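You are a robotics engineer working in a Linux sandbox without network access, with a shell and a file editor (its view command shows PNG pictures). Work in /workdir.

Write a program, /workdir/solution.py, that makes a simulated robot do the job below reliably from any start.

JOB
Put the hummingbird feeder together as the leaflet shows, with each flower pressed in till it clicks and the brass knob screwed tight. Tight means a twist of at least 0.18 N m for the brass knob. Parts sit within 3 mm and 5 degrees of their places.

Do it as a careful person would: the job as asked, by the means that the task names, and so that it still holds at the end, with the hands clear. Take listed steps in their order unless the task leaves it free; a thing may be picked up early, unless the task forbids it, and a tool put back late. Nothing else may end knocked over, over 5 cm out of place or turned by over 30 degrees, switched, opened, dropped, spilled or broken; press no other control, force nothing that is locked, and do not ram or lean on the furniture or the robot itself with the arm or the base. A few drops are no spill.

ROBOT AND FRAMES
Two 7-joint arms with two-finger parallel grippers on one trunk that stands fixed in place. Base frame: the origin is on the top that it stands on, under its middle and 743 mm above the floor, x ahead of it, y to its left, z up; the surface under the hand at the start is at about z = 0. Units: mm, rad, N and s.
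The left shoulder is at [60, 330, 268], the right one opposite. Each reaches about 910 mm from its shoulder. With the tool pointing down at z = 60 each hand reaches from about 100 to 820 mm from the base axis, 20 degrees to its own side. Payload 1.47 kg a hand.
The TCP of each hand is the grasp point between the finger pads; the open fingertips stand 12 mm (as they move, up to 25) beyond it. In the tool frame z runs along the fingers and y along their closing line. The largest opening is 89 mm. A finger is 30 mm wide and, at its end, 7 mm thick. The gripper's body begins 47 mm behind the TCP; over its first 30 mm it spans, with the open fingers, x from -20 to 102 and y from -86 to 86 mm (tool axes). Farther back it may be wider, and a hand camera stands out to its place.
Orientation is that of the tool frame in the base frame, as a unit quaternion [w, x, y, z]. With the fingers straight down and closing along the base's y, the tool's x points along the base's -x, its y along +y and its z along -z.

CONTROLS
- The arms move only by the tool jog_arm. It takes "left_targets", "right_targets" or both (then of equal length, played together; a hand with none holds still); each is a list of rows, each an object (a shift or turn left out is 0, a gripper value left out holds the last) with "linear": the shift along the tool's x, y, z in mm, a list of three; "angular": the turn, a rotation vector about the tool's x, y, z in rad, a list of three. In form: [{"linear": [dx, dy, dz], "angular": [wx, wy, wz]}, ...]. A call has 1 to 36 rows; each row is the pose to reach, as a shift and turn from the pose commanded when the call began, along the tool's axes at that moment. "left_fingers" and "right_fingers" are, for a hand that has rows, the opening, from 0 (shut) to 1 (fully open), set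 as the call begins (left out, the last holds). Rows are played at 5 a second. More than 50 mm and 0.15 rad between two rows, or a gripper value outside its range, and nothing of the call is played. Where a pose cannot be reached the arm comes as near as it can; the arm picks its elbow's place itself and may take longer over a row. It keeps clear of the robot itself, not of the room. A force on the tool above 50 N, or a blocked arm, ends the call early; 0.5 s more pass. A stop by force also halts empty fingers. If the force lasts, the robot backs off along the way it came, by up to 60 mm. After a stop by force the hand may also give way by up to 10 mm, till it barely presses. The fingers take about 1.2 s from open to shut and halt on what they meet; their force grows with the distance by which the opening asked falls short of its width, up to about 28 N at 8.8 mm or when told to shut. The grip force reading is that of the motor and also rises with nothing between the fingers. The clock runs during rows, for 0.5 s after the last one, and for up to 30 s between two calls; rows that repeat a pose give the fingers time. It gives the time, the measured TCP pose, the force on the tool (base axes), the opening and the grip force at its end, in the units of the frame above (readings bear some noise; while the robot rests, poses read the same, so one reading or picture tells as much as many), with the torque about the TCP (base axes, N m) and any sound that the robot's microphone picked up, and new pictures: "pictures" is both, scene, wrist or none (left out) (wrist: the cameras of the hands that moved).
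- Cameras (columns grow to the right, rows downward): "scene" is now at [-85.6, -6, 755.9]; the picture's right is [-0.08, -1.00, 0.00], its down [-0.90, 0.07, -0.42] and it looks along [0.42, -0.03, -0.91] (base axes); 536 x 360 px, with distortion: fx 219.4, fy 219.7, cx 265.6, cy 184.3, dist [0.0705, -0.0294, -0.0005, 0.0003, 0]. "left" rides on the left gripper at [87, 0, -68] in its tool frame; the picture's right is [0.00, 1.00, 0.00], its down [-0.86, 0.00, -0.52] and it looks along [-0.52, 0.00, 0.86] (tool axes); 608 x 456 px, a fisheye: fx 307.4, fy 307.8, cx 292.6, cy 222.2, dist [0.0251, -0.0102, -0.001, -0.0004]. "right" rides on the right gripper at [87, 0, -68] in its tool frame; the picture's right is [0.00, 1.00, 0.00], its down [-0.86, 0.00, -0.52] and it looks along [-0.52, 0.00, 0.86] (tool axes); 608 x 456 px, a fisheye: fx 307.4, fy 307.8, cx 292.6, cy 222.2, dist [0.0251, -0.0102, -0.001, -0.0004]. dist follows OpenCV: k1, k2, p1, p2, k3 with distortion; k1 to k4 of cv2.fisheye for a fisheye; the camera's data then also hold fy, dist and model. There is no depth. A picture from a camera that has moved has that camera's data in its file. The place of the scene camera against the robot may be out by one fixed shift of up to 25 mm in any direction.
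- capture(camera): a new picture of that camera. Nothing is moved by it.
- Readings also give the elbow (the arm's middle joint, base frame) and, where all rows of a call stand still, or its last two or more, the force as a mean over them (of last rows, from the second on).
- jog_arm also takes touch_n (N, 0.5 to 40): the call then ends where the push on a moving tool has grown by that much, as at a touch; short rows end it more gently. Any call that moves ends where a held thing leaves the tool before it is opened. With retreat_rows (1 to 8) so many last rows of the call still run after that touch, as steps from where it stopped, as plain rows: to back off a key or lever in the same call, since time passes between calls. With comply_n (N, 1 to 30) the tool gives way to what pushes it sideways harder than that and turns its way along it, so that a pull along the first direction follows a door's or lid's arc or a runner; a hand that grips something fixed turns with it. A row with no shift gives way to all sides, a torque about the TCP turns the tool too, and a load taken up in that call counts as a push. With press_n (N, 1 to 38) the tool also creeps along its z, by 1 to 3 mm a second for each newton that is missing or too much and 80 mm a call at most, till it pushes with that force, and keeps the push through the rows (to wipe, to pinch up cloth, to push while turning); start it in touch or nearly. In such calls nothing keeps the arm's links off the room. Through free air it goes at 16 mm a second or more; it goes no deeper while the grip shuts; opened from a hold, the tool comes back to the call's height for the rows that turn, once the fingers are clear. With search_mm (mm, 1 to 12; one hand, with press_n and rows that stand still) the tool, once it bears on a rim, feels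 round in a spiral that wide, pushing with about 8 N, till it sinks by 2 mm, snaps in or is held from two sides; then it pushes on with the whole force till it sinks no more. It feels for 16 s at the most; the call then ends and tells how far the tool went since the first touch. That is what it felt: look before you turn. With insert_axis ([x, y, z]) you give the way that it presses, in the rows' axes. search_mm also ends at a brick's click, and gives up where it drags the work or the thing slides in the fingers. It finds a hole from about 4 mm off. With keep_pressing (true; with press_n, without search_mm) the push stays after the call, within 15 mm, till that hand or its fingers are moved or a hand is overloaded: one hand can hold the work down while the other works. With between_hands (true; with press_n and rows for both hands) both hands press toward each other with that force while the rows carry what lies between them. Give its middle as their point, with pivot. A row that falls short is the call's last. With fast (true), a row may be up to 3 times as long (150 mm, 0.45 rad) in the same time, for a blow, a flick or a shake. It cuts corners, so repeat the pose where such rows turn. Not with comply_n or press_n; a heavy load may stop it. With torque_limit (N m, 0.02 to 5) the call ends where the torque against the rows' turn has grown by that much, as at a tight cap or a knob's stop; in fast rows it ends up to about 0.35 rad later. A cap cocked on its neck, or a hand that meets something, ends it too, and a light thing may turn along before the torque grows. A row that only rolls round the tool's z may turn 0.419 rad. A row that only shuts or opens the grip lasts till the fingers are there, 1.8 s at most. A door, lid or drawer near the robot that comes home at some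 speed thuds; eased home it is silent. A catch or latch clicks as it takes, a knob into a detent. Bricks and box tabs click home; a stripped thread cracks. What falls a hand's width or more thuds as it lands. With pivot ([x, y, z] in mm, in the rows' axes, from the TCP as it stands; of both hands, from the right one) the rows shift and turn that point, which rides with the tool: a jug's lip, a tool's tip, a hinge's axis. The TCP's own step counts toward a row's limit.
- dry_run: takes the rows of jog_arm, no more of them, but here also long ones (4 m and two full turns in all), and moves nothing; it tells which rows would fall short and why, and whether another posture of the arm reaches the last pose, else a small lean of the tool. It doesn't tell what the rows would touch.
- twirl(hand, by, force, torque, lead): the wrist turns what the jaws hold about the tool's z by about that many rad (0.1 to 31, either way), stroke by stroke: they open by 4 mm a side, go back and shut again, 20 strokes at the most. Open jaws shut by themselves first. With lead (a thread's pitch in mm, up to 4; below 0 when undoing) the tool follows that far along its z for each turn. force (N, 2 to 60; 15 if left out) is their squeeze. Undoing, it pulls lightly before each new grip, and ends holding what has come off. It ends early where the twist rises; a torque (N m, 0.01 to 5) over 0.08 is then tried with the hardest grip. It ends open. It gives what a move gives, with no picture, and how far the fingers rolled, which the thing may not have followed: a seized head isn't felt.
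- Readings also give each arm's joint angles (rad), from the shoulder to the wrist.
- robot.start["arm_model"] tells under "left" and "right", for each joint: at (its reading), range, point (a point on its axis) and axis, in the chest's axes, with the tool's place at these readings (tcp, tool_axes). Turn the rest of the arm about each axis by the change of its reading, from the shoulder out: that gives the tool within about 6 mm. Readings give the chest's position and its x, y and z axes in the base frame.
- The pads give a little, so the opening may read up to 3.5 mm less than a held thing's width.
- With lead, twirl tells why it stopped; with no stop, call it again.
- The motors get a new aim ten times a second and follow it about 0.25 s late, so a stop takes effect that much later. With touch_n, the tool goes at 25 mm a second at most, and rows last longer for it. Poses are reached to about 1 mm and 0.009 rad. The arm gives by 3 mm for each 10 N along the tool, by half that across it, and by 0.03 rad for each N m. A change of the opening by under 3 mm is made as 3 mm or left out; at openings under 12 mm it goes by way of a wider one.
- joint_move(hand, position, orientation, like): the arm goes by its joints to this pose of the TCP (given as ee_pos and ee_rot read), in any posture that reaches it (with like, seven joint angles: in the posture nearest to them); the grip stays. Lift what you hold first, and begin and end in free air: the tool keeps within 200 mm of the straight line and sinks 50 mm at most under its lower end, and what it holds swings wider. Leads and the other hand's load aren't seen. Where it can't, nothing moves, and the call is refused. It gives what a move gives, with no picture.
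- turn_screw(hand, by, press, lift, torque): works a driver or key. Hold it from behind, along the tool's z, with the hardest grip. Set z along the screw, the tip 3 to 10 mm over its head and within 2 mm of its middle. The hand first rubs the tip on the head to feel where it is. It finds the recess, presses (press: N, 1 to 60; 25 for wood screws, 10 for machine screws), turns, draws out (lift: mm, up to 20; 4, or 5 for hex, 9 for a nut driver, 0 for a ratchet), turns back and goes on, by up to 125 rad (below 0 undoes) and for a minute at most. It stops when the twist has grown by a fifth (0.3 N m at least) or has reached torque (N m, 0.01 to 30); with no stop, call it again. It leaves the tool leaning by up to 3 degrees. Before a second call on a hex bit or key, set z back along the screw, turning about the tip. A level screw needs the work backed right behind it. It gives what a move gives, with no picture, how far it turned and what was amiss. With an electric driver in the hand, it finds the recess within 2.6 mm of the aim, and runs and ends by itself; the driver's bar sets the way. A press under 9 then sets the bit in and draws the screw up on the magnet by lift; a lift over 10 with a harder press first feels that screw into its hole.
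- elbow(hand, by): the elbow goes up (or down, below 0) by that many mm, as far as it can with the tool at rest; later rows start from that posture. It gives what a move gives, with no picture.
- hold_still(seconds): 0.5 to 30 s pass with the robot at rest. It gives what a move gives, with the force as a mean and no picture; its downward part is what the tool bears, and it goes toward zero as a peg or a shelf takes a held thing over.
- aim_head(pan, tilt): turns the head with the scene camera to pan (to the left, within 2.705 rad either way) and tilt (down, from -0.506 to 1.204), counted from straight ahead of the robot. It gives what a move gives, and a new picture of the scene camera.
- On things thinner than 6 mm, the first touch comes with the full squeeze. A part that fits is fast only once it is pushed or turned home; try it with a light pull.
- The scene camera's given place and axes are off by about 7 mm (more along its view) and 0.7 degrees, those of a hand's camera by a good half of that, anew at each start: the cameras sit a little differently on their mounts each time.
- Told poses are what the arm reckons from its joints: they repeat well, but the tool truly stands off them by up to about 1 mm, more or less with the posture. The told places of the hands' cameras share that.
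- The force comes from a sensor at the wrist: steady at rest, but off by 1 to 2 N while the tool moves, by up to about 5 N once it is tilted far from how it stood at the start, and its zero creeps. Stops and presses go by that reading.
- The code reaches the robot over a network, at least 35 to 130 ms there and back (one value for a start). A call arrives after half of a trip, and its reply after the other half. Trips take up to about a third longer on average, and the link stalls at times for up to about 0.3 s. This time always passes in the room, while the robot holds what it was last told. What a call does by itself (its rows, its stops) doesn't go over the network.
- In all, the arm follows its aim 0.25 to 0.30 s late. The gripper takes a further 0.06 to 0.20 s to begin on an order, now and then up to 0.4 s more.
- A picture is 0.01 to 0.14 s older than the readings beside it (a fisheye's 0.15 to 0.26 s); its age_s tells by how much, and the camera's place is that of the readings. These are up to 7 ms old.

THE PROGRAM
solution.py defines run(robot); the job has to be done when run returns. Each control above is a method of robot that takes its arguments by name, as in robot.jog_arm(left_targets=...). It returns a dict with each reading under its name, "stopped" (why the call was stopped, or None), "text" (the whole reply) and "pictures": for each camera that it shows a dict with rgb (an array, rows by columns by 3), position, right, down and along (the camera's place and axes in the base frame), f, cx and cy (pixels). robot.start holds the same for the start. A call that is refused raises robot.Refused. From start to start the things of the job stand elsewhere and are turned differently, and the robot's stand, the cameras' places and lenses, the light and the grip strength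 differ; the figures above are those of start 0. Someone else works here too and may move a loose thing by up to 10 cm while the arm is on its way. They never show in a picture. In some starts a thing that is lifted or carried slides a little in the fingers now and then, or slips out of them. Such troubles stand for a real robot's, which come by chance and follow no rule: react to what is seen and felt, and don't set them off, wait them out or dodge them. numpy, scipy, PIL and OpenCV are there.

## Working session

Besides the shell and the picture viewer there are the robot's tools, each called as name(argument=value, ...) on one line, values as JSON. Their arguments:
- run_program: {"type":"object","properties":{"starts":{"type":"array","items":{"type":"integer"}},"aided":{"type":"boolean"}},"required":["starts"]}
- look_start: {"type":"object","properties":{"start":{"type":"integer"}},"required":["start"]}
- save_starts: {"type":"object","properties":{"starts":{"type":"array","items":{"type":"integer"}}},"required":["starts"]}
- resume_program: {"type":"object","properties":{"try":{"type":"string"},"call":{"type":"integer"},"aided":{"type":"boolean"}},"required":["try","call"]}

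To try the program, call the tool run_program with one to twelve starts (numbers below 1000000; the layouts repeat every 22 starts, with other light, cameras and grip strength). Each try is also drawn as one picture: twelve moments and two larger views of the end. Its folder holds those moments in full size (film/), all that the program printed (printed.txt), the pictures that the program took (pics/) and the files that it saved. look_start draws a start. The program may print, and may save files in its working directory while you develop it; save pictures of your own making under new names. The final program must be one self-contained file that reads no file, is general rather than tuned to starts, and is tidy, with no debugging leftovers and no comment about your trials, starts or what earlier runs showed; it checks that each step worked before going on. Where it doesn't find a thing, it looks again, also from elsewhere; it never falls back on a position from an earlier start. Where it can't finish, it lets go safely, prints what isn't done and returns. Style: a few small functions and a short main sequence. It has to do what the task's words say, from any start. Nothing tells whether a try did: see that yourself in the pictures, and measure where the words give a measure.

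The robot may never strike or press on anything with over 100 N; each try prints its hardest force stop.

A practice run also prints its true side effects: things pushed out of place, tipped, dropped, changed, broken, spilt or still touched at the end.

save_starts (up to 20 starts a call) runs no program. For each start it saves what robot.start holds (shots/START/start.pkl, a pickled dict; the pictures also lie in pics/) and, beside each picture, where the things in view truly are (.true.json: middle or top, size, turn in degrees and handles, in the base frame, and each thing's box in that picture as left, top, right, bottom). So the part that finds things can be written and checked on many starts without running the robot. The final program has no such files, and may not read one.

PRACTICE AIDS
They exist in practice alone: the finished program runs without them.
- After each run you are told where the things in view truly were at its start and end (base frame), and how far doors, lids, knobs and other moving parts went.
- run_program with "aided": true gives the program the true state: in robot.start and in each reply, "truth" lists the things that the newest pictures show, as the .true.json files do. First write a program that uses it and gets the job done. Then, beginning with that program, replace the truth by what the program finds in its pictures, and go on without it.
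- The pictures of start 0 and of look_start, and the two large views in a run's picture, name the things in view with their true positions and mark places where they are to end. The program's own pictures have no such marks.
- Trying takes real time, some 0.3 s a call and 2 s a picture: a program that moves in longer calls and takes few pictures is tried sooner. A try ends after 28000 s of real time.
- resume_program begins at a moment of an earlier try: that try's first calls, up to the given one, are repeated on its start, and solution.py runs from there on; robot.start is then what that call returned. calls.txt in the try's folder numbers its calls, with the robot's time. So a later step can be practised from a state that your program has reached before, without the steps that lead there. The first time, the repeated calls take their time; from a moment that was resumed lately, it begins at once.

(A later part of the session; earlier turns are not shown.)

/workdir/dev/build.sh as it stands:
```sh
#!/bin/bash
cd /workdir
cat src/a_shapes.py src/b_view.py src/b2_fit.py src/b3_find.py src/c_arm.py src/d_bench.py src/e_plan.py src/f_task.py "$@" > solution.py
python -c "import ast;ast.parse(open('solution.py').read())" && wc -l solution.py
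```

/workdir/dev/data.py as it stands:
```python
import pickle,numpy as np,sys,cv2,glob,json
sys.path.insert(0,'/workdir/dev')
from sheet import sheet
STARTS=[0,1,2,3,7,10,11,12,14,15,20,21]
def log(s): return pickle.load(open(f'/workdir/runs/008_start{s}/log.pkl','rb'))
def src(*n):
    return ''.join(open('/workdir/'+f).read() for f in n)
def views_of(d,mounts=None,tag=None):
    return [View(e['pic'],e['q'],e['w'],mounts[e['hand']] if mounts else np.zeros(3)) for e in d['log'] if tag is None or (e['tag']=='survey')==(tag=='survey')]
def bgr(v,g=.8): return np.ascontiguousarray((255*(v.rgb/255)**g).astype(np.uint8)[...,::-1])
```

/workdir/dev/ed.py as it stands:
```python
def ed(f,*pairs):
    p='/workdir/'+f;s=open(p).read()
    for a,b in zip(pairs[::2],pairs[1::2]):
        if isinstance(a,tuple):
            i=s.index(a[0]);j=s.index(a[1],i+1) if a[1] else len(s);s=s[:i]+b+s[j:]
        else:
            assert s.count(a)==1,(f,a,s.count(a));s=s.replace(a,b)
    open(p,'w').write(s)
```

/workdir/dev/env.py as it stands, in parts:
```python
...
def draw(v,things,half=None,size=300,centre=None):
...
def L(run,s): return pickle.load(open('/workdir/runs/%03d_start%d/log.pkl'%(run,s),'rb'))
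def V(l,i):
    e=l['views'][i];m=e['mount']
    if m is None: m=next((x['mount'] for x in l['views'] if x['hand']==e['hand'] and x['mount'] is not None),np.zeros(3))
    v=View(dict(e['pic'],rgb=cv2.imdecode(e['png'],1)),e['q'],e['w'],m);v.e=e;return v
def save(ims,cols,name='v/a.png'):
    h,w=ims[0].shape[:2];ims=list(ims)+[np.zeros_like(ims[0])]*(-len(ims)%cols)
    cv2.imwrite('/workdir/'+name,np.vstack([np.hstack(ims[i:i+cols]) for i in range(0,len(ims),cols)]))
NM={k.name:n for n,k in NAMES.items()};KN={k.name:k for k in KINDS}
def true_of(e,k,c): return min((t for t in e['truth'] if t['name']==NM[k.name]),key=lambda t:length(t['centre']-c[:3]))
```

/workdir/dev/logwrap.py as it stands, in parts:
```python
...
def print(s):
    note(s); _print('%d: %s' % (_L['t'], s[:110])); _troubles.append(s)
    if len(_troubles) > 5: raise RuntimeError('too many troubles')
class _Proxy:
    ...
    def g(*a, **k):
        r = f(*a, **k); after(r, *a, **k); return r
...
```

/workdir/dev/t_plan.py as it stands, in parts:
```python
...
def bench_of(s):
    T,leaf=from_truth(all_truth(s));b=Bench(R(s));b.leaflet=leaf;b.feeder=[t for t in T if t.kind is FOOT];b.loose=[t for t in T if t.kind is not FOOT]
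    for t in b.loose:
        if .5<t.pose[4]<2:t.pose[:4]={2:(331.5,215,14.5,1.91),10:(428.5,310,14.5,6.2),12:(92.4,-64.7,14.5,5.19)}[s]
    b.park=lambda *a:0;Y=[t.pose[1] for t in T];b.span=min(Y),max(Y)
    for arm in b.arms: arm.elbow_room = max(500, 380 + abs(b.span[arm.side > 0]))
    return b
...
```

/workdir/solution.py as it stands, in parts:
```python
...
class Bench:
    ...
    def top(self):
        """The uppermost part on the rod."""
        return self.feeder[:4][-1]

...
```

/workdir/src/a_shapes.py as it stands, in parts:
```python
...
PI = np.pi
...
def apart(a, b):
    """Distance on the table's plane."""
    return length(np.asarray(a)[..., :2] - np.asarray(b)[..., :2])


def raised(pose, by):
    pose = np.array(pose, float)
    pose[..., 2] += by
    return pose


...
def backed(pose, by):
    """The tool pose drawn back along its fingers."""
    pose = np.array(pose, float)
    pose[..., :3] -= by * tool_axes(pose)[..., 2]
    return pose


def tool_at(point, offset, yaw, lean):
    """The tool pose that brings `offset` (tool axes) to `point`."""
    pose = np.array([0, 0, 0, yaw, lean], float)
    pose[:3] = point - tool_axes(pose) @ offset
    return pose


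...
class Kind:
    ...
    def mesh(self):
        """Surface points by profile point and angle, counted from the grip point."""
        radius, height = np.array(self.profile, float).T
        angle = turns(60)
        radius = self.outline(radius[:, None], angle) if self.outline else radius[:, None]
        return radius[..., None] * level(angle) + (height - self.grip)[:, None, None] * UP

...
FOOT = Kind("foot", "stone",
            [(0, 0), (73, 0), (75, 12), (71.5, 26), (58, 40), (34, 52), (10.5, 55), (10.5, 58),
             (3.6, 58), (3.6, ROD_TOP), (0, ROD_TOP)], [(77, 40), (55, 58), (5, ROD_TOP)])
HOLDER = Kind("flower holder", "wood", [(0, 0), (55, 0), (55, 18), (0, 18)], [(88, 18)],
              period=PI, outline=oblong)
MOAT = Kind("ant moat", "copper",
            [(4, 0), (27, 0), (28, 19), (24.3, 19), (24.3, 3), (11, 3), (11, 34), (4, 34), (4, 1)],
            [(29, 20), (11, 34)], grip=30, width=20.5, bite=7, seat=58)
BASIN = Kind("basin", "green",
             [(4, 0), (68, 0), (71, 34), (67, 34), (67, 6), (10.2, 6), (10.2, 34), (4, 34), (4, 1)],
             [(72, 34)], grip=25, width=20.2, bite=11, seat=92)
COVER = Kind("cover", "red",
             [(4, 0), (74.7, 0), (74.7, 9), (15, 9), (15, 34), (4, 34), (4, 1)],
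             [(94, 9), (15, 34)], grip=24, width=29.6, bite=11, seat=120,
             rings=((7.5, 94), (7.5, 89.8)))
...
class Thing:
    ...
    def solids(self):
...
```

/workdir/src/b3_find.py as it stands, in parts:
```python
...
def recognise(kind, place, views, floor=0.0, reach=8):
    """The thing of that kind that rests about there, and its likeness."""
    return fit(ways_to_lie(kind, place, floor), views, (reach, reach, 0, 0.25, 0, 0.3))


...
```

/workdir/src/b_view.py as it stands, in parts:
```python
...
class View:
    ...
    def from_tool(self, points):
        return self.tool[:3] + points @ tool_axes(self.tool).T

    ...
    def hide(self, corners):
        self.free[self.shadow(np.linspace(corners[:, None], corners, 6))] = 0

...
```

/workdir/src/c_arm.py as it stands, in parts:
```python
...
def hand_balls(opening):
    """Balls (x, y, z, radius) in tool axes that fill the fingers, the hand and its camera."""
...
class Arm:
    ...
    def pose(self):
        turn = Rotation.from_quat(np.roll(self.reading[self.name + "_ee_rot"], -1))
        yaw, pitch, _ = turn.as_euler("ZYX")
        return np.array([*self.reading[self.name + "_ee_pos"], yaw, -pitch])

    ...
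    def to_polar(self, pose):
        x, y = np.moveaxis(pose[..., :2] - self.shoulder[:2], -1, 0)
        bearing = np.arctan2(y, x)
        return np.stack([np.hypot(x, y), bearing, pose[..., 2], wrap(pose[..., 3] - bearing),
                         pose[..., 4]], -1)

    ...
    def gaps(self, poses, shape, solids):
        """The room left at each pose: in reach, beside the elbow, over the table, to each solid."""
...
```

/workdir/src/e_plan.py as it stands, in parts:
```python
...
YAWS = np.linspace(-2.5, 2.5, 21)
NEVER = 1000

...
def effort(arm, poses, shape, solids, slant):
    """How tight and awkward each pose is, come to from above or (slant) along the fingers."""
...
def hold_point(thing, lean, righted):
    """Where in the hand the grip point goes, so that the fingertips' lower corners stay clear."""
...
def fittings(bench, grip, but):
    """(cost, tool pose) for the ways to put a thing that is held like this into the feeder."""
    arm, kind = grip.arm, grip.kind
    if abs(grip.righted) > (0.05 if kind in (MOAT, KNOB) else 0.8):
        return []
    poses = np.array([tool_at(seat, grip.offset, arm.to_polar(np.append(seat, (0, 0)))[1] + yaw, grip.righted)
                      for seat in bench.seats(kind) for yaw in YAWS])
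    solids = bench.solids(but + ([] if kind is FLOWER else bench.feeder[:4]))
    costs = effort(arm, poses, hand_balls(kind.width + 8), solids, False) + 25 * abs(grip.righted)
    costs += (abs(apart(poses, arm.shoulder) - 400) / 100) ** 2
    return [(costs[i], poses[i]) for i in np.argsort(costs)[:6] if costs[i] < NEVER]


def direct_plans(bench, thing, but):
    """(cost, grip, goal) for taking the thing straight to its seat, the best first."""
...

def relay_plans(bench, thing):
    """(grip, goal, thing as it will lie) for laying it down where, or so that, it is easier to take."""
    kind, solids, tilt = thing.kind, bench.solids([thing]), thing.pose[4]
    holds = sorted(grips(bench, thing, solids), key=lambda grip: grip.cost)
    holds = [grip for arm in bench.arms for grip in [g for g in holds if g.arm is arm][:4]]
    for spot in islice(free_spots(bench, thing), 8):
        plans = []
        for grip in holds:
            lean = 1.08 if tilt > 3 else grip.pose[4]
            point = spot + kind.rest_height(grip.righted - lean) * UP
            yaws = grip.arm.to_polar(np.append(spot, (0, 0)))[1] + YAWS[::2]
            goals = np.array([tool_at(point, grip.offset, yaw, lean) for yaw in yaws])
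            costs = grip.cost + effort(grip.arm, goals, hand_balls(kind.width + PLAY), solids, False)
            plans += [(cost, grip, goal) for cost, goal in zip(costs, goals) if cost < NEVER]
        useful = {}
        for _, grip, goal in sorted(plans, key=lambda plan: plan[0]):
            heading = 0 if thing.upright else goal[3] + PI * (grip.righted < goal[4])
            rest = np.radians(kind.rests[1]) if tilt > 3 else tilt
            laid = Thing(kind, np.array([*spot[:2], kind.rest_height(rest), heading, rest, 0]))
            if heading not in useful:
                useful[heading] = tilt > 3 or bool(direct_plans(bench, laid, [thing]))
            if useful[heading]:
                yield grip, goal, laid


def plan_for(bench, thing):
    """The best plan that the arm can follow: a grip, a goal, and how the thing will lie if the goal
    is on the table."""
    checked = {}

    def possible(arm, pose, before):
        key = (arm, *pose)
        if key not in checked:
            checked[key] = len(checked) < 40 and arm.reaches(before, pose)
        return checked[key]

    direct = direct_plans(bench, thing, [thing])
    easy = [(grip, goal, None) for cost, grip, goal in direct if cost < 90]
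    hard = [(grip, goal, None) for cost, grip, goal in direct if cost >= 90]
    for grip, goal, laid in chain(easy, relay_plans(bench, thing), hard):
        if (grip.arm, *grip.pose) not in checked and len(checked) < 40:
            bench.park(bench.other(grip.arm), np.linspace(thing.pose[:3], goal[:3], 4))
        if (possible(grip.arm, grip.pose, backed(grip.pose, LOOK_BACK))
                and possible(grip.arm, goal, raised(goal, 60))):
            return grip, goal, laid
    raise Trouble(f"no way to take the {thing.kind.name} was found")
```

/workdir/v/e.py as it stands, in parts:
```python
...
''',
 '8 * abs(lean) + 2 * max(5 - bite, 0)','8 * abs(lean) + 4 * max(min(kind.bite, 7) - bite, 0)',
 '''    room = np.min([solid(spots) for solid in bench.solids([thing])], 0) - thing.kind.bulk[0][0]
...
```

```bash
cd /workdir; export OMP_NUM_THREADS=1; grep -n "min(kind.bite, 7)\|min(thing.kind.bite, 7)" src/e_plan.py; grep -c "time guard" dev/logwrap.py; grep -n "range(40)" src/f_task.py
sed -i 's/4 \* max(min(kind.bite, 7) - bite, 0)/4 * max(min(thing.kind.bite, 7) - bite, 0)/' src/e_plan.py
cat > dev/names.py <<'E'
"""Reports global names that solution.py uses but never defines, and unused top-level ones."""
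import symtable,builtins,sys,re
src=open('/workdir/solution.py').read();top=symtable.symtable(src,'s','exec')
have={s.get_name() for s in top.get_symbols() if s.is_assigned() or s.is_imported() or s.is_namespace()}
def walk(t):
    for s in t.get_symbols():
        if s.is_global() and s.is_referenced() and s.get_name() not in have and not hasattr(builtins,s.get_name()): print('UNDEFINED',t.get_name(),s.get_name())
    for c in t.get_children(): walk(c)
walk(top)
print('unused:',[n for n in have if len(re.findall(r'\b%s\b'%n,src))<2 and n[0]!='.'])
E
dev/build.sh dev/logwrap.py; python dev/names.py
(timeout 500 python dev/t_plan.py 0 1 2 3 4 5 6 7 8 9 10 > v/p1.txt 2>&1 &  timeout 500 python dev/t_plan.py 11 12 13 14 15 16 17 18 19 20 21 > v/p2.txt 2>&1; wait); cat v/p1.txt v/p2.txt
```

```text
63:                              righted, 8 * abs(lean) + 4 * max(min(kind.bite, 7) - bite, 0)))
1
198:    for _ in range(40):
1298 solution.py
UNDEFINED top self
unused: []
0 3s l0 l0 l0 l42 r49 l43 l54 l55 l63 r2 
1 2s r3 r3 r3 r44 r46 r47 r56 r56 r59 r3 
2 3s l4 l4 r4 l44 r48 l48 r56 l58 
   flower58@331,215 r r614 y0.8 l0.00 c10/105 [-8. 13.] -> r390 y0.0 l0.00 RELAY [350. -80.] 
   flower58@350,-80 r r392 y0.0 l-0.45 c5/80 [-2. 18.] -> r206 y1.3 l0.56  r4 
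3 3s l2 l2 r4 l43 r50 l49 l56 l57 l57 
   brass knob0@150,-481 r r177 y0.2 l-0.25 c13/-1 [ 4. 22.] -> r394 y0.0 l-0.25 RELAY [350. -65.] l2 
4 3s r2 r2 
   cover0@764,-15 r r770 y-0.5 l0.50 c5/20 [-8. 16.] -> r552 y0.0 l0.50  r44 r46 
   flower0@345,289 r r681 y2.0 l-0.45 c16/72 [ 8. 16.] -> r512 y0.3 l-0.45  r50 r57 r59 
   brass knob0@789,-161 r r746 y0.0 l0.25 c13/-1 [-4. 22.] -> r412 y0.0 l0.25 RELAY [350. -35.] r2 
5 3s r2 r2 r11 l45 r44 r46 r55 r57 l61 l19 
6 3s r2 r2 r2 r43 l45 r46 r55 r56 r58 r2 
7 2s r1 r1 r1 r46 r44 r45 r55 r56 r56 r1 
8 2s l25 r2 r2 r43 l46 r46 r56 r57 r59 r7 
9 3s r2 r2 r2 l49 r43 r46 l61 r56 r58 r2 
10 3s l0 l0 r0 l46 l43 l47 l54 l54 
   flower58@428,310 l r377 y-0.0 l0.00 c3/99 [-8. 13.] -> r453 y0.0 l0.00 RELAY [410.  55.] 
   flower58@410,55 l r453 y0.0 l0.00 c0/91 [-8. 13.] -> r453 y0.0 l0.00 RELAY [410.  55.] 
   flower58@410,55 l r453 y0.0 l0.00 c0/91 [-8. 13.] -> r453 y0.0 l0.00 RELAY [410.  55.] 
   flower58@410,55 l r453 y0.0 l0.00 c0/91 [-8. 13.] -> r453 y0.0 l0.00 RELAY [410.  55.] r0 
11 3s r4 r4 r4 r45 l47 r48 r57 
   flower180@456,21 l r502 y0.0 l0.01 c21/-1 [ 0. 23.] -> r509 y0.5 l1.08 RELAY [ 350. -110.] 
   flower58@350,-110 r r367 y2.0 l0.75 c22/82 [-4. 17.] -> r230 y-0.5 l-0.26  
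   flower180@179,93 l r264 y0.0 l0.01 c21/-1 [ 0. 23.] -> r509 y0.5 l1.08 RELAY [ 350. -110.] 
   flower58@350,-110 l r535 y0.5 l-0.45 c6/89 [-2. 18.] -> r647 y0.5 l0.56  r4 
12 3s l7 r2 r15 r43 r45 r45 l59 r55 !!FAIL flower [ 92.4 -64.7]
   brass knob0@574,8 r r615 y1.2 l-0.45 c19/-1 [ 8. 22.] -> r416 y0.0 l-0.45 RELAY [350. -35.] r2 
13 2s r5 r13 r5 r49 l48 r49 r61 r58 r61 r5 
14 2s l5 l5 l5 l45 l49 l49 l57 l59 l63 l5 
15 3s r1 r1 r1 r43 r45 r47 r48 r56 
   flower180@459,100 l r460 y0.0 l0.01 c21/-1 [ 0. 23.] -> r484 y0.5 l1.08 RELAY [350. -80.] 
   flower58@350,-80 l r510 y0.5 l-0.45 c7/77 [-2. 18.] -> r607 y0.5 l0.56  r1 
16 3s 
   ant moat0@88,42 r r374 y-0.5 l-0.25 c13/-1 [ 4. 21.] -> r448 y0.0 l-0.25 RELAY [350.  10.] l1 l1 r3 r46 l44 l45 l54 r56 l56 r3 
17 3s r5 r5 r5 r48 l47 
   flower0@64,54 r r383 y-0.8 l-0.45 c11/66 [ 8. 16.] -> r148 y0.8 l-0.45  r58 r59 l61 r5 
18 3s r0 r0 r8 r46 r46 r44 r54 l56 r56 r0 
19 3s r1 r1 r1 l50 r43 r49 r55 l57 r57 
   brass knob0@454,-208 l r664 y-1.0 l0.50 c19/-1 [-8. 23.] -> r450 y0.0 l0.50 RELAY [350. -20.] r1 
20 3s r4 r4 
   cover0@822,60 l r807 y0.0 l0.50 c5/22 [-8. 16.] -> r618 y0.0 l0.50  r45 l45 r48 r57 r62 
   flower180@225,171 r r527 y0.3 l0.01 c21/-1 [ 0. 23.] -> r415 y0.0 l1.08 RELAY [350.  -5.] 
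   flower58@350,-5 l r442 y-1.5 l0.75 c15/79 [-4. 17.] -> r621 y1.0 l-0.26  l5 
21 2s r3 r3 
   cover0@847,-50 r r831 y-0.5 l0.72 c25/46 [-8. 17.] -> r566 y0.0 l0.72  r44 r47 r47 r57 r65 r59 
   brass knob0@828,90 l r800 y0.0 l0.50 c16/-1 [-8. 23.] -> r492 y0.0 l0.50 RELAY [380. -50.] r3 
```

```bash
cd /workdir; export OMP_NUM_THREADS=1; grep -n -B1 -A3 "def top" src/*.py; cat > v/e.py <<'E'
exec(open('/workdir/dev/ed.py').read())
ed('src/e_plan.py',
 "costs = effort(arm, poses, hand_balls(kind.width + 8), solids, False) + 25 * abs(grip.righted)\n    costs += (abs(","costs = effort(arm, raised(poses, 2), hand_balls(kind.width + 10), solids, False)\n    costs += 25 * abs(grip.righted) + (abs(",
 "def relay_plans(bench, thing):","def relay_plans(bench, thing, to_beat):",
 "useful[heading] = tilt > 3 or bool(direct_plans(bench, laid, [thing]))","useful[heading] = tilt > 3 or any(cost < to_beat for cost, *_ in direct_plans(bench, laid, [thing]))",
 "if cost < 90]","if cost < AWKWARD]","if cost >= 90]","if cost >= AWKWARD]",
 "    for grip, goal, laid in chain(easy, relay_plans(bench, thing), hard):","    to_beat = min([cost for cost, *_ in direct if cost >= AWKWARD], default=NEVER) - 15\n    for grip, goal, laid in chain(easy, relay_plans(bench, thing, to_beat), hard):",
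 "NEVER = 1000","AWKWARD = 120           # cost from which a thing is rather laid down on the way\nNEVER = 1000")
E
python v/e.py; dev/build.sh dev/logwrap.py
(timeout 500 python dev/t_plan.py 2 10 11 > v/p1.txt 2>&1 &  timeout 500 python dev/t_plan.py 12 15 20 > v/p2.txt 2>&1; wait); cat v/p1.txt v/p2.txt
```

```text
src/d_bench.py-27-    @property
src/d_bench.py:28:    def top(self):
src/d_bench.py-29-        """The uppermost part on the rod."""
src/d_bench.py-30-        return self.feeder[:4][-1]
src/d_bench.py-31-
1300 solution.py
2 2s l4 l4 r4 l31 r35 l35 r44 r45 
   flower58@331,215 l r288 y-0.9 l0.75 c35/93 [-4. 17.] -> r570 y-2.2 l-0.26  r4 
10 2s l0 l0 r0 l34 l30 l35 l42 l41 
   flower58@428,310 l r378 y-0.0 l-0.25 c9/76 [-6. 16.] -> r412 y-0.3 l0.76  r0 
11 2s r4 r4 r4 r32 l34 r35 r43 
   flower180@456,21 l r502 y0.0 l0.01 c21/-1 [ 0. 23.] -> r509 y0.5 l1.08 RELAY [ 350. -110.] 
   flower58@350,-110 r r367 y2.0 l0.75 c22/70 [-4. 17.] -> r230 y-0.5 l-0.26  
   flower180@179,93 l r264 y0.0 l0.01 c21/-1 [ 0. 23.] -> r509 y0.5 l1.08 RELAY [ 350. -110.] 
   flower58@350,-110 l r535 y0.5 l-0.25 c2/77 [-6. 16.] -> r647 y0.0 l0.76  r4 
12 2s l7 r2 r15 r30 r32 r32 l46 r43 !!FAIL flower [ 92.4 -64.7]
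   brass knob0@574,8 r r615 y1.2 l-0.45 c19/-1 [ 8. 22.] -> r416 y0.0 l-0.45 RELAY [350. -35.] r2 
15 2s r1 r1 r1 r30 r32 r34 r35 r43 
   flower180@459,100 l r460 y0.0 l0.01 c21/-1 [ 0. 23.] -> r484 y0.5 l1.08 RELAY [350. -80.] 
   flower58@350,-80 l r510 y0.5 l-0.45 c7/66 [-2. 18.] -> r607 y0.5 l0.56  r1 
20 2s r4 r4 
   cover0@822,60 l r807 y0.0 l0.50 c5/22 [-8. 16.] -> r618 y0.0 l0.50  r32 l32 r35 r44 r51 
   flower180@225,171 r r527 y0.3 l0.01 c21/-1 [ 0. 23.] -> r415 y0.0 l1.08 RELAY [350.  -5.] 
   flower58@350,-5 l r442 y-1.5 l0.75 c15/67 [-4. 17.] -> r621 y1.0 l-0.26  l5 
```

```bash
cd /workdir; export OMP_NUM_THREADS=1; cat > v/t.py <<'E'
exec(open('/workdir/dev/env.py').read())
# likeness of the uppermost part and of the part that comes next, in close views of the feeder
import collections
R=collections.defaultdict(list);ST=(FOOT,MOAT,BASIN,COVER);Z={MOAT:75,BASIN:109,COVER:137}
for s in (0,1,2,4,10,11,13,14,16,20,21):
    l=L(10,s)
    for i,e in enumerate(l['views'][:45]):
        f=[t for t in e['truth'] if t['name']=='feeder foot']
        if not f or apart(f[0]['centre'],e['q'])>190 or not 185<e['q'][2]<280: continue
        c=np.array(f[0]['centre']);n=max([0]+[j for j in (1,2,3) if any(t['name']==NM[ST[j].name] and apart(t['centre'],c)<4 and abs(t['centre'][2]-Z[ST[j]])<3 for t in e['truth'])])
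        if n==3 and (e['held'] or any(x[0]==s for x in R['top cover free'])): continue
        v=V(l,i);h=' held' if e['held'] else ' free'
        if e['held']: v.hide(v.from_tool(e['held'][1])+KN[e['held'][0]].mesh[:,::6].reshape(-1,3))
        t,sc=recognise(ST[n],c+(3,-3,0),[v],ST[n].seat);R['top '+ST[n].name+h].append((s,sc,apart(t.pose,c)))
        if n<3: t,sc=recognise(ST[n+1],c,[v],ST[n+1].seat);R['absent '+ST[n+1].name+h].append((s,sc,apart(t.pose,c)))
for k in sorted(R):
    a=np.array(R[k]);print(k,np.sort(a[:,1]),'err',np.sort(a[:,2]).round(1)[-4:] if 'top' in k else '')
E
timeout 500 python v/t.py
```

```text
absent ant moat held [0.07 0.08 0.08 0.08 0.08 0.09 0.09 0.09 0.09 0.11 0.11] err 
absent basin free [0.05 0.06 0.06 0.08 0.09 0.09 0.09 0.1  0.11 0.11] err 
absent basin held [0.04 0.07 0.08 0.1  0.12 0.12 0.14 0.15 0.15 0.15 0.15] err 
absent cover free [0.09 0.09 0.11 0.11 0.11 0.11 0.12 0.12 0.12 0.12 0.13] err 
absent cover held [0.09 0.09 0.1  0.1  0.1  0.11 0.11 0.11 0.11 0.12 0.12 0.13 0.13 0.17] err 
top ant moat free [0.41 0.43 0.45 0.46 0.46 0.47 0.47 0.48 0.48 0.49] err [0.8 0.9 0.9 2.5]
top ant moat held [0.44 0.44 0.47 0.49 0.5  0.51 0.51 0.51 0.52 0.52 0.52] err [1.2 1.3 1.5 3.6]
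top basin free [0.34 0.37 0.38 0.38 0.4  0.41 0.42 0.42 0.43 0.43 0.45] err [1.2 1.3 1.3 2.5]
top basin held [0.15 0.27 0.28 0.28 0.28 0.29 0.3  0.31 0.32 0.33 0.34 0.34 0.35 0.35] err [3.2 3.5 3.6 3.6]
top cover free [0.55 0.56 0.56 0.56 0.56 0.57 0.58 0.58 0.58 0.58 0.63] err [1.1 1.1 1.5 2. ]
top foot held [0.39 0.4  0.4  0.4  0.41 0.41 0.42 0.42 0.42 0.43 0.44] err [0.9 1.  1.4 3.2]
```

```bash
cd /workdir; export OMP_NUM_THREADS=1; W=170 dev/lg 10 12 225 330 | grep "PLAN\|TOOK\|Looking\|fit flower \[[89]" | head -16; cat > v/t.py <<'E'
__name__='x'
exec(open('/workdir/dev/t_plan.py').read())
b=bench_of(12);t=[t for t in b.loose if t.tipped][0];b.loose=[x for x in b.loose if x.kind is HOLDER]
for arm in b.arms:
  for side in (1,-1):
    for lean in (-.45,-.25,0,.25,.5,.75,1.01):
        off,bite=hold_point(t,lean,lean+side*t.pose[4]);p=tool_at(t.pose[:3],off,t.pose[3]+PI*(side<0),lean)
        P=np.array([backed(p,k) for k in (0,25,50,75)]);g=arm.gaps(P,hand_balls(40.7),b.solids()).min(1);g2=arm.gaps(P,hand_balls(35),b.solids()).min()
        if g.min()>-12:print(arm.name,side,lean,'yaw %.1f'%arm.to_polar(p)[3],off[::2],g.round(),'narrow %.1f'%g2)
ims=[]
for s,i in ((13,16),(21,33),(4,None),(20,None),(1,None),(10,None)):
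    l=L(10,s);i=i or next(j for j,e in enumerate(l['views']) if e['held'] and e['held'][0]=='cover')
    v=V(l,i);c=np.array(true_of(v.e,BASIN,v.tool)['centre']);v.hide(v.from_tool(v.e['held'][1])+COVER.mesh[:,::6].reshape(-1,3))
    f,sc=recognise(BASIN,c,[v],92);print(s,f.pose[:2]-c[:2],sc);ims.append(draw(v,[f],size=400))
save(ims,3)
E
timeout 500 python v/t.py
```

```text
 349.2 #216 PLAN flower [91.88 -71.45 14.84 2.68 1.01 0.46] left [401.6 -1.5 31.33 1.03 -0.25] off [6.19 0. 15.43] -> [464.01 -0.9 31.33 0. -0.25] RELAY
Looking again, because the flower is not where it was.
 390.5 #238 fit flower [93.1 -65.27 14.84 5.38 1.01 0.53] 0.47 v [46, 42, 47] TRUE [90.0, -58.0, 10.0] tilt 58 yaw -94.0
 390.5 #240 PLAN flower [93.1 -65.27 14.84 5.38 1.01 0.53] right [251.03 1.38 29.34 0.86 1.01] off [-0. 0. 27.36] -> [577.24 0.37 168.86 1.25 0.] 
 402.9 #242 fit flower [92.49 -65.11 14.84 5.13 1.01 0.66] 0.66 v [49] TRUE [90.0, -58.0, 10.0] tilt 58 yaw -94.0
Looking again, because no way to take the flower was found.
 441.5 #259 fit flower [90.87 -63.61 14.84 5.3 1.01 0.64] 0.60 v [54, 53, 55] TRUE [90.0, -58.0, 10.0] tilt 58 yaw -94.0
 441.5 #262 PLAN flower [90.87 -63.61 14.84 5.3 1.01 0.64] left [410.1 -1.47 32.42 0.49 -0.45] off [-8. 0. 23.39] -> [698.2 -0.69 165.56 -1.01 0.56] 
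 454.9 #265 fit flower [93.8 -64.57 14.84 5.18 1.01 0.63] 0.76 v [56] TRUE [90.0, -58.0, 10.0] tilt 58 yaw -94.0
 460.9 #269 fit flower [95.07 -64.42 14.84 5.18 1.01 0.59] 0.49 v [57] TRUE [90.0, -57.0, 10.0] tilt 57 yaw -94.0
 460.9 #269 TOOK flower off [-7.3 0. 23.59]
 479.5 #282 PLAN brass knob [573.36 7.21 9. 0. 0. 0.] left [607.2 -0.56 32.57 1.25 -0.45] off [8. 0. 22.31] -> [468.38 -0.9 32.57 -0.5 -0.45] RELAY
 493.9 #289 TOOK brass knob off [6.04 0. 23.4]
 506.3 #306 PLAN brass knob [350. -35. 9. 0. 0. 0.] left [466.18 -0.9 28.54 0. 0.] off [-0. 0. 19.54] -> [466.18 -0.9 28.54 0. 0.] RELAY
 515.0 #312 TOOK brass knob off [-0.4 0. 19.2]
left 1 -0.45 yaw 0.4 [-2.   18.47] [ 87. 101.  32. 309.  46.  43.  34.  -5.] narrow -5.3
left 1 -0.25 yaw 0.4 [-6.   16.36] [117.  92.  52. 304.  26.  46.  23.  -4.] narrow -3.2
left 1 0 yaw 0.4 [-8.   12.67] [116.  80.  73. 277.   2.  41.   3.  -2.] narrow -1.0
left -1 0.5 yaw -2.8 [ 1.   18.59] [ 80. 104.  68. 274.   4.  43.  31.  -4.] narrow -4.2
left -1 0.75 yaw -2.8 [-4.   17.21] [ 46. 114.  56. 299.  24.  39.  50.  -4.] narrow -4.4
left -1 1.01 yaw -2.8 [-7.  12.6] [ 15. 122.  25. 302.  46.  37.  54.  -6.] narrow -5.4
right 1 -0.25 yaw -2.5 [-6.   16.36] [19. 12. 52. 84. 26. 46. 57. -4.] narrow -3.2
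right 1 0 yaw -2.5 [-8.   12.67] [ 44.  25.  73. 104.   2.  41.  33.  -2.] narrow -1.0
right -1 1.01 yaw 0.6 [-7.  12.6] [-4. 48. 25. 37. 46. 37. 54. -6.] narrow -5.4
13 [ 0.04 -3.36] 0.2726534738759953
21 [ 1.13 -3.4 ] 0.339075127059966
4 [-0.46  0.17] 0.3492870788231366
20 [-0.39 -0.73] 0.3507969999079442
1 [-0.51 -0.2 ] 0.2865667739876984
10 [-1.32  0.05] 0.3209286097668869
```

View /workdir/v/a.png

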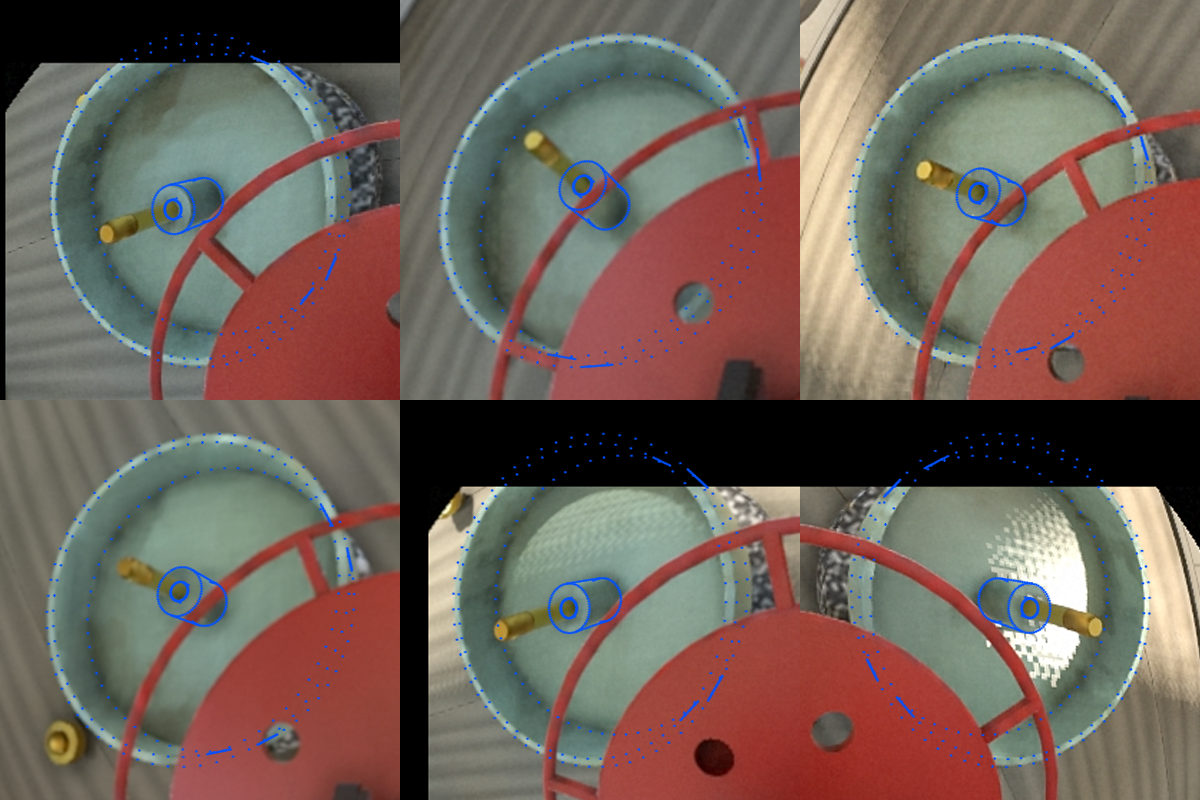

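```bash
cd /workdir && wc -l src/*.py && cat src/a_shapes.py src/b_view.py
```

```text
  243 src/a_shapes.py
   76 src/b2_fit.py
  101 src/b3_find.py
  109 src/b_view.py
  184 src/c_arm.py
  152 src/d_bench.py
  159 src/e_plan.py
  211 src/f_task.py
 1235 total
"""Puts the hummingbird feeder together: moat, basin, cover, six flowers, brass knob.

Units are mm, rad and N, in the base frame.
A tool pose is (x, y, z, yaw, lean): yaw points to the camera's side of the hand, and lean
swings the fingers toward that side. The fingers always close along a level line.
A thing's pose is (x, y, z, heading, tilt, spin): the point on its axis where it is gripped,
the way and the angle that its top is tipped, and its turn about its own axis.
"""
import re
from dataclasses import dataclass
from functools import cached_property
from itertools import chain, islice, product

import cv2
import numpy as np
from scipy import ndimage
from scipy.spatial.transform import Rotation
from scipy.stats import qmc

PI = np.pi
UP = np.array([0.0, 0.0, 1.0])


class Trouble(Exception):
    """A step did not go as it should and has to be tried anew."""


# ---------------------------------------------------------------- geometry

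def wrap(angle):
    return (angle + PI) % (2 * PI) - PI


def length(v):
    return np.linalg.norm(v, axis=-1)


def unit(v):
    return v / (length(v)[..., None] + 1e-9)


def level(angle):
    """Level unit vectors at these bearings."""
    return np.stack([np.cos(angle), np.sin(angle), np.zeros_like(angle)], -1)


def turns(count, period=2 * PI):
    return np.arange(count) * period / count


def apart(a, b):
    """Distance on the table's plane."""
    return length(np.asarray(a)[..., :2] - np.asarray(b)[..., :2])


def raised(pose, by):
    pose = np.array(pose, float)
    pose[..., 2] += by
    return pose


def tool_axes(pose):
    yaw, lean = np.asarray(pose)[..., 3], np.asarray(pose)[..., 4, None]
    return np.stack([level(yaw) * np.cos(lean) + UP * np.sin(lean), level(yaw - PI / 2),
                     level(yaw) * np.sin(lean) - UP * np.cos(lean)], -1)


def backed(pose, by):
    """The tool pose drawn back along its fingers."""
    pose = np.array(pose, float)
    pose[..., :3] -= by * tool_axes(pose)[..., 2]
    return pose


def tool_at(point, offset, yaw, lean):
    """The tool pose that brings `offset` (tool axes) to `point`."""
    pose = np.array([0, 0, 0, yaw, lean], float)
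    pose[:3] = point - tool_axes(pose) @ offset
    return pose


def thing_axes(pose):
    return Rotation.from_euler("ZYZ", pose[..., 3:]).as_matrix()


# A solid is a function that gives the distance of points from it, below zero inside.

def outside(*excess):
    return np.sqrt(sum(np.maximum(e, 0) ** 2 for e in excess)) + np.minimum(np.max(excess, 0), 0)


def box(centre, half, axes=np.eye(3)):
    return lambda points: outside(*np.moveaxis(abs((points - centre) @ axes) - half, -1, 0))


def post(centre, radius, bottom, top):
    return lambda points: outside(apart(points, centre) - radius,
                                  np.maximum(points[..., 2] - top, bottom - points[..., 2]))


def balls(centres, radii):
    return lambda points: (length(points[..., None, :] - centres) - radii).min(-1)


# ---------------------------------------------------------------- the things of the job

ROD_TOP = 168
PORT_RADIUS = 50
COVER_PLATE = 129
FLOWER_TOP = 144.7


def petals(radius, angle):
    return radius * (1 - (radius > 12) * 0.16 * (1 - abs(np.cos(2.5 * angle))))


def oblong(radius, angle):
    return radius / np.maximum(abs(np.cos(angle)), abs(np.sin(angle)) / 1.6)


@dataclass(eq=False)
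class Kind:
    """A shape, given as a (radius, height) profile that is swept round the axis."""
    name: str
    colour: str
    profile: list
    bulk: list              # (radius, top) of upright cylinders that enclose it
    grip: float = 0         # height at which the fingers take it
    width: float = 0        # its width there
    bite: float = 0         # how far below that the fingertips go
    seat: float = 0         # height of its underside in the finished feeder
    rests: tuple = (0,)     # tilts, in degrees, at which it can lie
    period: float = 0       # spin after which it looks the same again; 0 if it is round
    outline: object = None  # radius as a function of the angle, if it is not round
    rings: tuple = ()       # further circles (height, radius) that show as edges

    @cached_property
    def mesh(self):
        """Surface points by profile point and angle, counted from the grip point."""
        radius, height = np.array(self.profile, float).T
        angle = turns(60)
        radius = self.outline(radius[:, None], angle) if self.outline else radius[:, None]
        return radius[..., None] * level(angle) + (height - self.grip)[:, None, None] * UP

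    @cached_property
    def section(self):
        """The solid part of the profile, in cells of half a millimetre."""
        cells = np.zeros((400, 400), np.uint8)
        half = np.array(self.profile) * 2
        for side in (1, -1):
            cv2.fillPoly(cells, [np.int32(half * (side, 1) + (200, 10))], 1)
        return cv2.erode(cells, np.ones((5, 5))) > 0

    def contains(self, points):
        radius = length(points[..., :2])
        if self.outline:
            angle = np.arctan2(points[..., 1], points[..., 0])
            radius = radius ** 2 / (self.outline(radius, angle) + 1e-9)
        row = np.clip(2 * (points[..., 2] + self.grip) + 10.5, 0, 399).astype(int)
        return self.section[row, np.clip(2 * radius + 200.5, 0, 399).astype(int)]

    def rest_height(self, tilt):
        """Height of the grip point over what it lies on."""
        radius, height = np.array(self.profile, float).T
        return (radius * abs(np.sin(tilt)) - (height - self.grip) * np.cos(tilt)).max()


FOOT = Kind("foot", "stone",
            [(0, 0), (73, 0), (75, 12), (71.5, 26), (58, 40), (34, 52), (10.5, 55), (10.5, 58),
             (3.6, 58), (3.6, ROD_TOP), (0, ROD_TOP)], [(77, 40), (55, 58), (5, ROD_TOP)])
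HOLDER = Kind("flower holder", "wood", [(0, 0), (55, 0), (55, 18), (0, 18)], [(88, 18)],
              period=PI, outline=oblong)
MOAT = Kind("ant moat", "copper",
            [(4, 0), (27, 0), (28, 19), (24.3, 19), (24.3, 3), (11, 3), (11, 34), (4, 34), (4, 1)],
            [(29, 20), (11, 34)], grip=30, width=20.5, bite=7, seat=58)
BASIN = Kind("basin", "green",
             [(4, 0), (68, 0), (71, 34), (67, 34), (67, 6), (10.2, 6), (10.2, 34), (4, 34), (4, 1)],
             [(72, 34)], grip=25, width=20.2, bite=11, seat=92)
COVER = Kind("cover", "red",
             [(4, 0), (74.7, 0), (74.7, 9), (15, 9), (15, 34), (4, 34), (4, 1)],
             [(94, 9), (15, 34)], grip=24, width=29.6, bite=11, seat=120,
             rings=((7.5, 94), (7.5, 89.8)))
FLOWER = Kind("flower", "yellow",
              [(0, 0), (3.6, 0), (4.5, 2), (4.5, 9), (9.5, 9), (15, 17), (15, 24.2), (0, 24.2)],
              [(15, 25)], grip=21, width=28.7, bite=11.5, seat=120.5, rests=(0, 58, 180),
              period=2 * PI / 5, outline=petals, rings=((24.2, 4.3),))
KNOB = Kind("brass knob", "yellow",
            [(0, 0), (13.6, 0), (15.1, 14), (8, 14), (8, 20.5), (5, 23.2), (0, 25)],
            [(15, 25)], grip=9, width=29.2, bite=5.5, seat=154)
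KINDS = (FOOT, HOLDER, COVER, BASIN, MOAT, FLOWER, KNOB)


@dataclass(eq=False)
class Thing:
    kind: Kind
    pose: np.ndarray

    @property
    def upright(self):
        return abs(self.pose[4]) < 0.2

    @property
    def tipped(self):
        return 0.2 <= self.pose[4] < 3

    @property
    def floor(self):
        """Height of its lowest point."""
        return self.pose[2] - self.kind.rest_height(self.pose[4])

    @property
    def solids(self):
        if self.kind is HOLDER:
            return [box(self.pose[:3], (55, 88, 18), thing_axes(self.pose))]
        bulk = self.kind.bulk
        if not self.upright:
            surface = self.kind.mesh @ thing_axes(self.pose).T
            bulk = [(length(surface[..., :2]).max(), np.ptp(surface[..., 2]))]
        return [post(self.pose, radius, self.floor, self.floor + top) for radius, top in bulk]


@dataclass
class Leaflet:
    """A tent of card; `foot` is the middle of its printed side's lower edge."""
    foot: np.ndarray
    facing: float

    @property
    def axes(self):
        """Toward the reader, to the reader's right, up."""
        return np.stack([level(self.facing), level(self.facing + PI / 2), UP], -1)

    @property
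    def corners(self):
        local = [(x, y, z) for x, z in ((0, 0), (-135, 265), (-195, 0)) for y in (-213, 213)]
        return self.foot + np.array(local) @ self.axes.T

    def solid(self, points):
        x, y, z = np.moveaxis((points - self.foot) @ self.axes, -1, 0)
        section = np.max([0.891 * x + 0.454 * z, -0.975 * (x + 195) + 0.22 * z, z - 267], 0)
        return outside(section, abs(y) - 212) - 4


# ---------------------------------------------------------------- pictures

OPEN = 88.8
# Middle and spread of log(red / green) and log(green / blue), counted from the table's own.
TINTS = {"yellow": ((0.15, 1.15), (0.27, 0.72)), "copper": ((0.82, 0.72), (0.45, 0.36)),
         "red": ((1.1, 0), (0.62, 0.28)), "green": ((-0.27, -0.02), (0.14, 0.13)),
         "wood": ((0.17, 0.24), (0.11, 0.1)), "table": ((0, 0), (0.16, 0.2)),
         "stone": ((-0.06, -0.14), (0.14, 0.1))}


def fingertip(opening):
    """How far the fingertips stand beyond the TCP."""
    return np.interp(opening, (0, 18, 31, 44, 58, 71, OPEN), (24.4, 25.3, 25, 23.8, 21.6, 18.5, 12.3))


def blur(image, sigma):
    return cv2.GaussianBlur(np.float32(image), (0, 0), sigma)


class View:
    """A picture of a hand's camera; `mount` is how far that camera sits off its told place."""

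    def __init__(self, picture, tool, opening, mount):
        self.picture, self.tool, self.opening, self.mount = picture, tool, opening, mount
        self.rgb = np.float32(picture["rgb"])
        self.axes = np.column_stack([picture[way] for way in ("right", "down", "along")])

    @property
    def eye(self):
        return self.picture["position"] + tool_axes(self.tool) @ self.mount

    def from_tool(self, points):
        return self.tool[:3] + points @ tool_axes(self.tool).T

    def project(self, points):
        lens, local = self.picture, (points - self.eye) @ self.axes
        aside = np.hypot(local[..., :1], local[..., 1:2]) + 1e-9
        angle = np.minimum(np.arctan2(aside, local[..., 2:]), 1.4)
        scale = angle * np.polyval([*lens["dist"][::-1], 1], angle ** 2) / aside
        return local[..., :2] * scale * (lens["f"], lens["fy"]) + (lens["cx"], lens["cy"])

    def sample(self, image, points):
        """The image's values where a two-dimensional array of points shows."""
        return cv2.remap(image, np.float32(self.project(points)), None, cv2.INTER_LINEAR)

    def shadow(self, points):
        """The pixels that a convex body with these corners hides."""
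        mask = np.zeros(self.rgb.shape[:2], np.uint8)
        pixels = np.int32(self.project(points.reshape(-1, 3)).round())
        return cv2.dilate(cv2.fillConvexPoly(mask, cv2.convexHull(pixels), 1), np.ones((7, 7))) > 0

    @cached_property
    def free(self):
        """One where the picture shows the room, zero where the hand or the lens's rim is."""
        row, column = np.indices(self.rgb.shape[:2])
        free = np.hypot(column - self.picture["cx"], row - self.picture["cy"]) < 330
        y, tip = self.opening / 2, fingertip(self.opening)
        finger = [(y, tip), (y + 8, tip), (y, tip - 55), (y + 15, tip - 55)]
        knuckle = [(y + 6, tip - 36), (y + 22, tip - 36), (y + 52, -62), (y, -62)]
        palm = [(0, -46), (70, -46), (0, -80), (70, -80)]
        for side, body in product((1, -1), (finger, knuckle, palm)):
            corners = np.array([(x, side * y, z) for x in (-15, 16) for y, z in body])
            free &= ~self.shadow(self.from_tool(corners))
        return np.float32(free)

    @cached_property
    def edges(self):
        """For each pixel, how clear an edge it is on, as a vector at twice the edge's angle."""
        light = self.rgb * (1 + (self.rgb / 255) ** 5)
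        slope_y, slope_x = np.gradient(blur(light, 0.7), axis=(0, 1))
        slope = (slope_y - 1j * slope_x) / (blur(light, 3) + 20)
        field = ((2.5 * slope - 1.5 * slope.mean(-1, keepdims=True)) ** 2).sum(-1)
        strength = np.sqrt(abs(field)) + 1e-9
        field /= strength * (blur(cv2.dilate(strength, np.ones((5, 5))), 1) + 0.1)
        return np.float32(np.dstack([field.real, field.imag, np.ones(field.shape)]))

    @cached_property
    def tint(self):
        tint = -np.diff(np.log(blur(self.rgb, 0.8) + 6))
        dull = (self.free > 0) & (abs(tint - (0.06, 0.1)) < (0.2, 0.3)).all(-1)
        return tint - np.median(tint[dull], 0)

    def colour(self, name):
        """How much each pixel is of that colour; stone is speckled, and sun bleaches pale things."""
        middle, spread = np.float32(TINTS[name])
        amount = np.clip(1.5 - length((self.tint - middle) / spread) ** 2, 0, 1)
        if name == "stone":
            speckle = blur(length(self.edges[..., :2]), 4) - length(blur(self.edges[..., :2], 4))
            amount *= np.clip(6 * speckle - 0.9, 0, 1)
        if name in ("yellow", "wood"):
            red, green = self.rgb[..., 0], self.rgb[..., 1]
            bleached = np.minimum((green - 215) / 15, (green + 14 - red) / 8)
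            amount = np.maximum(amount, np.minimum(bleached, 0.7))
        return amount

    def hide(self, corners):
        self.free[self.shadow(np.linspace(corners[:, None], corners, 6))] = 0

    def match(self, field, pieces):
        """How well each set of short lines (set, line, end, xyz) lies on edges, and its weight."""
        ends = self.project(pieces)
        middle = np.float32(ends.mean(2))
        way = (ends[:, :, 1] - ends[:, :, 0]) @ (1, 1j) + 1e-6
        weight = np.sqrt(abs(way))
        seen = cv2.remap(field, middle, None, cv2.INTER_LINEAR)
        agreement = (seen[..., :2] @ (1, -1j) * (way / abs(way)) ** 2).real
        return np.array([(weight * agreement).sum(1), (weight * seen[..., 2]).sum(1)])
```

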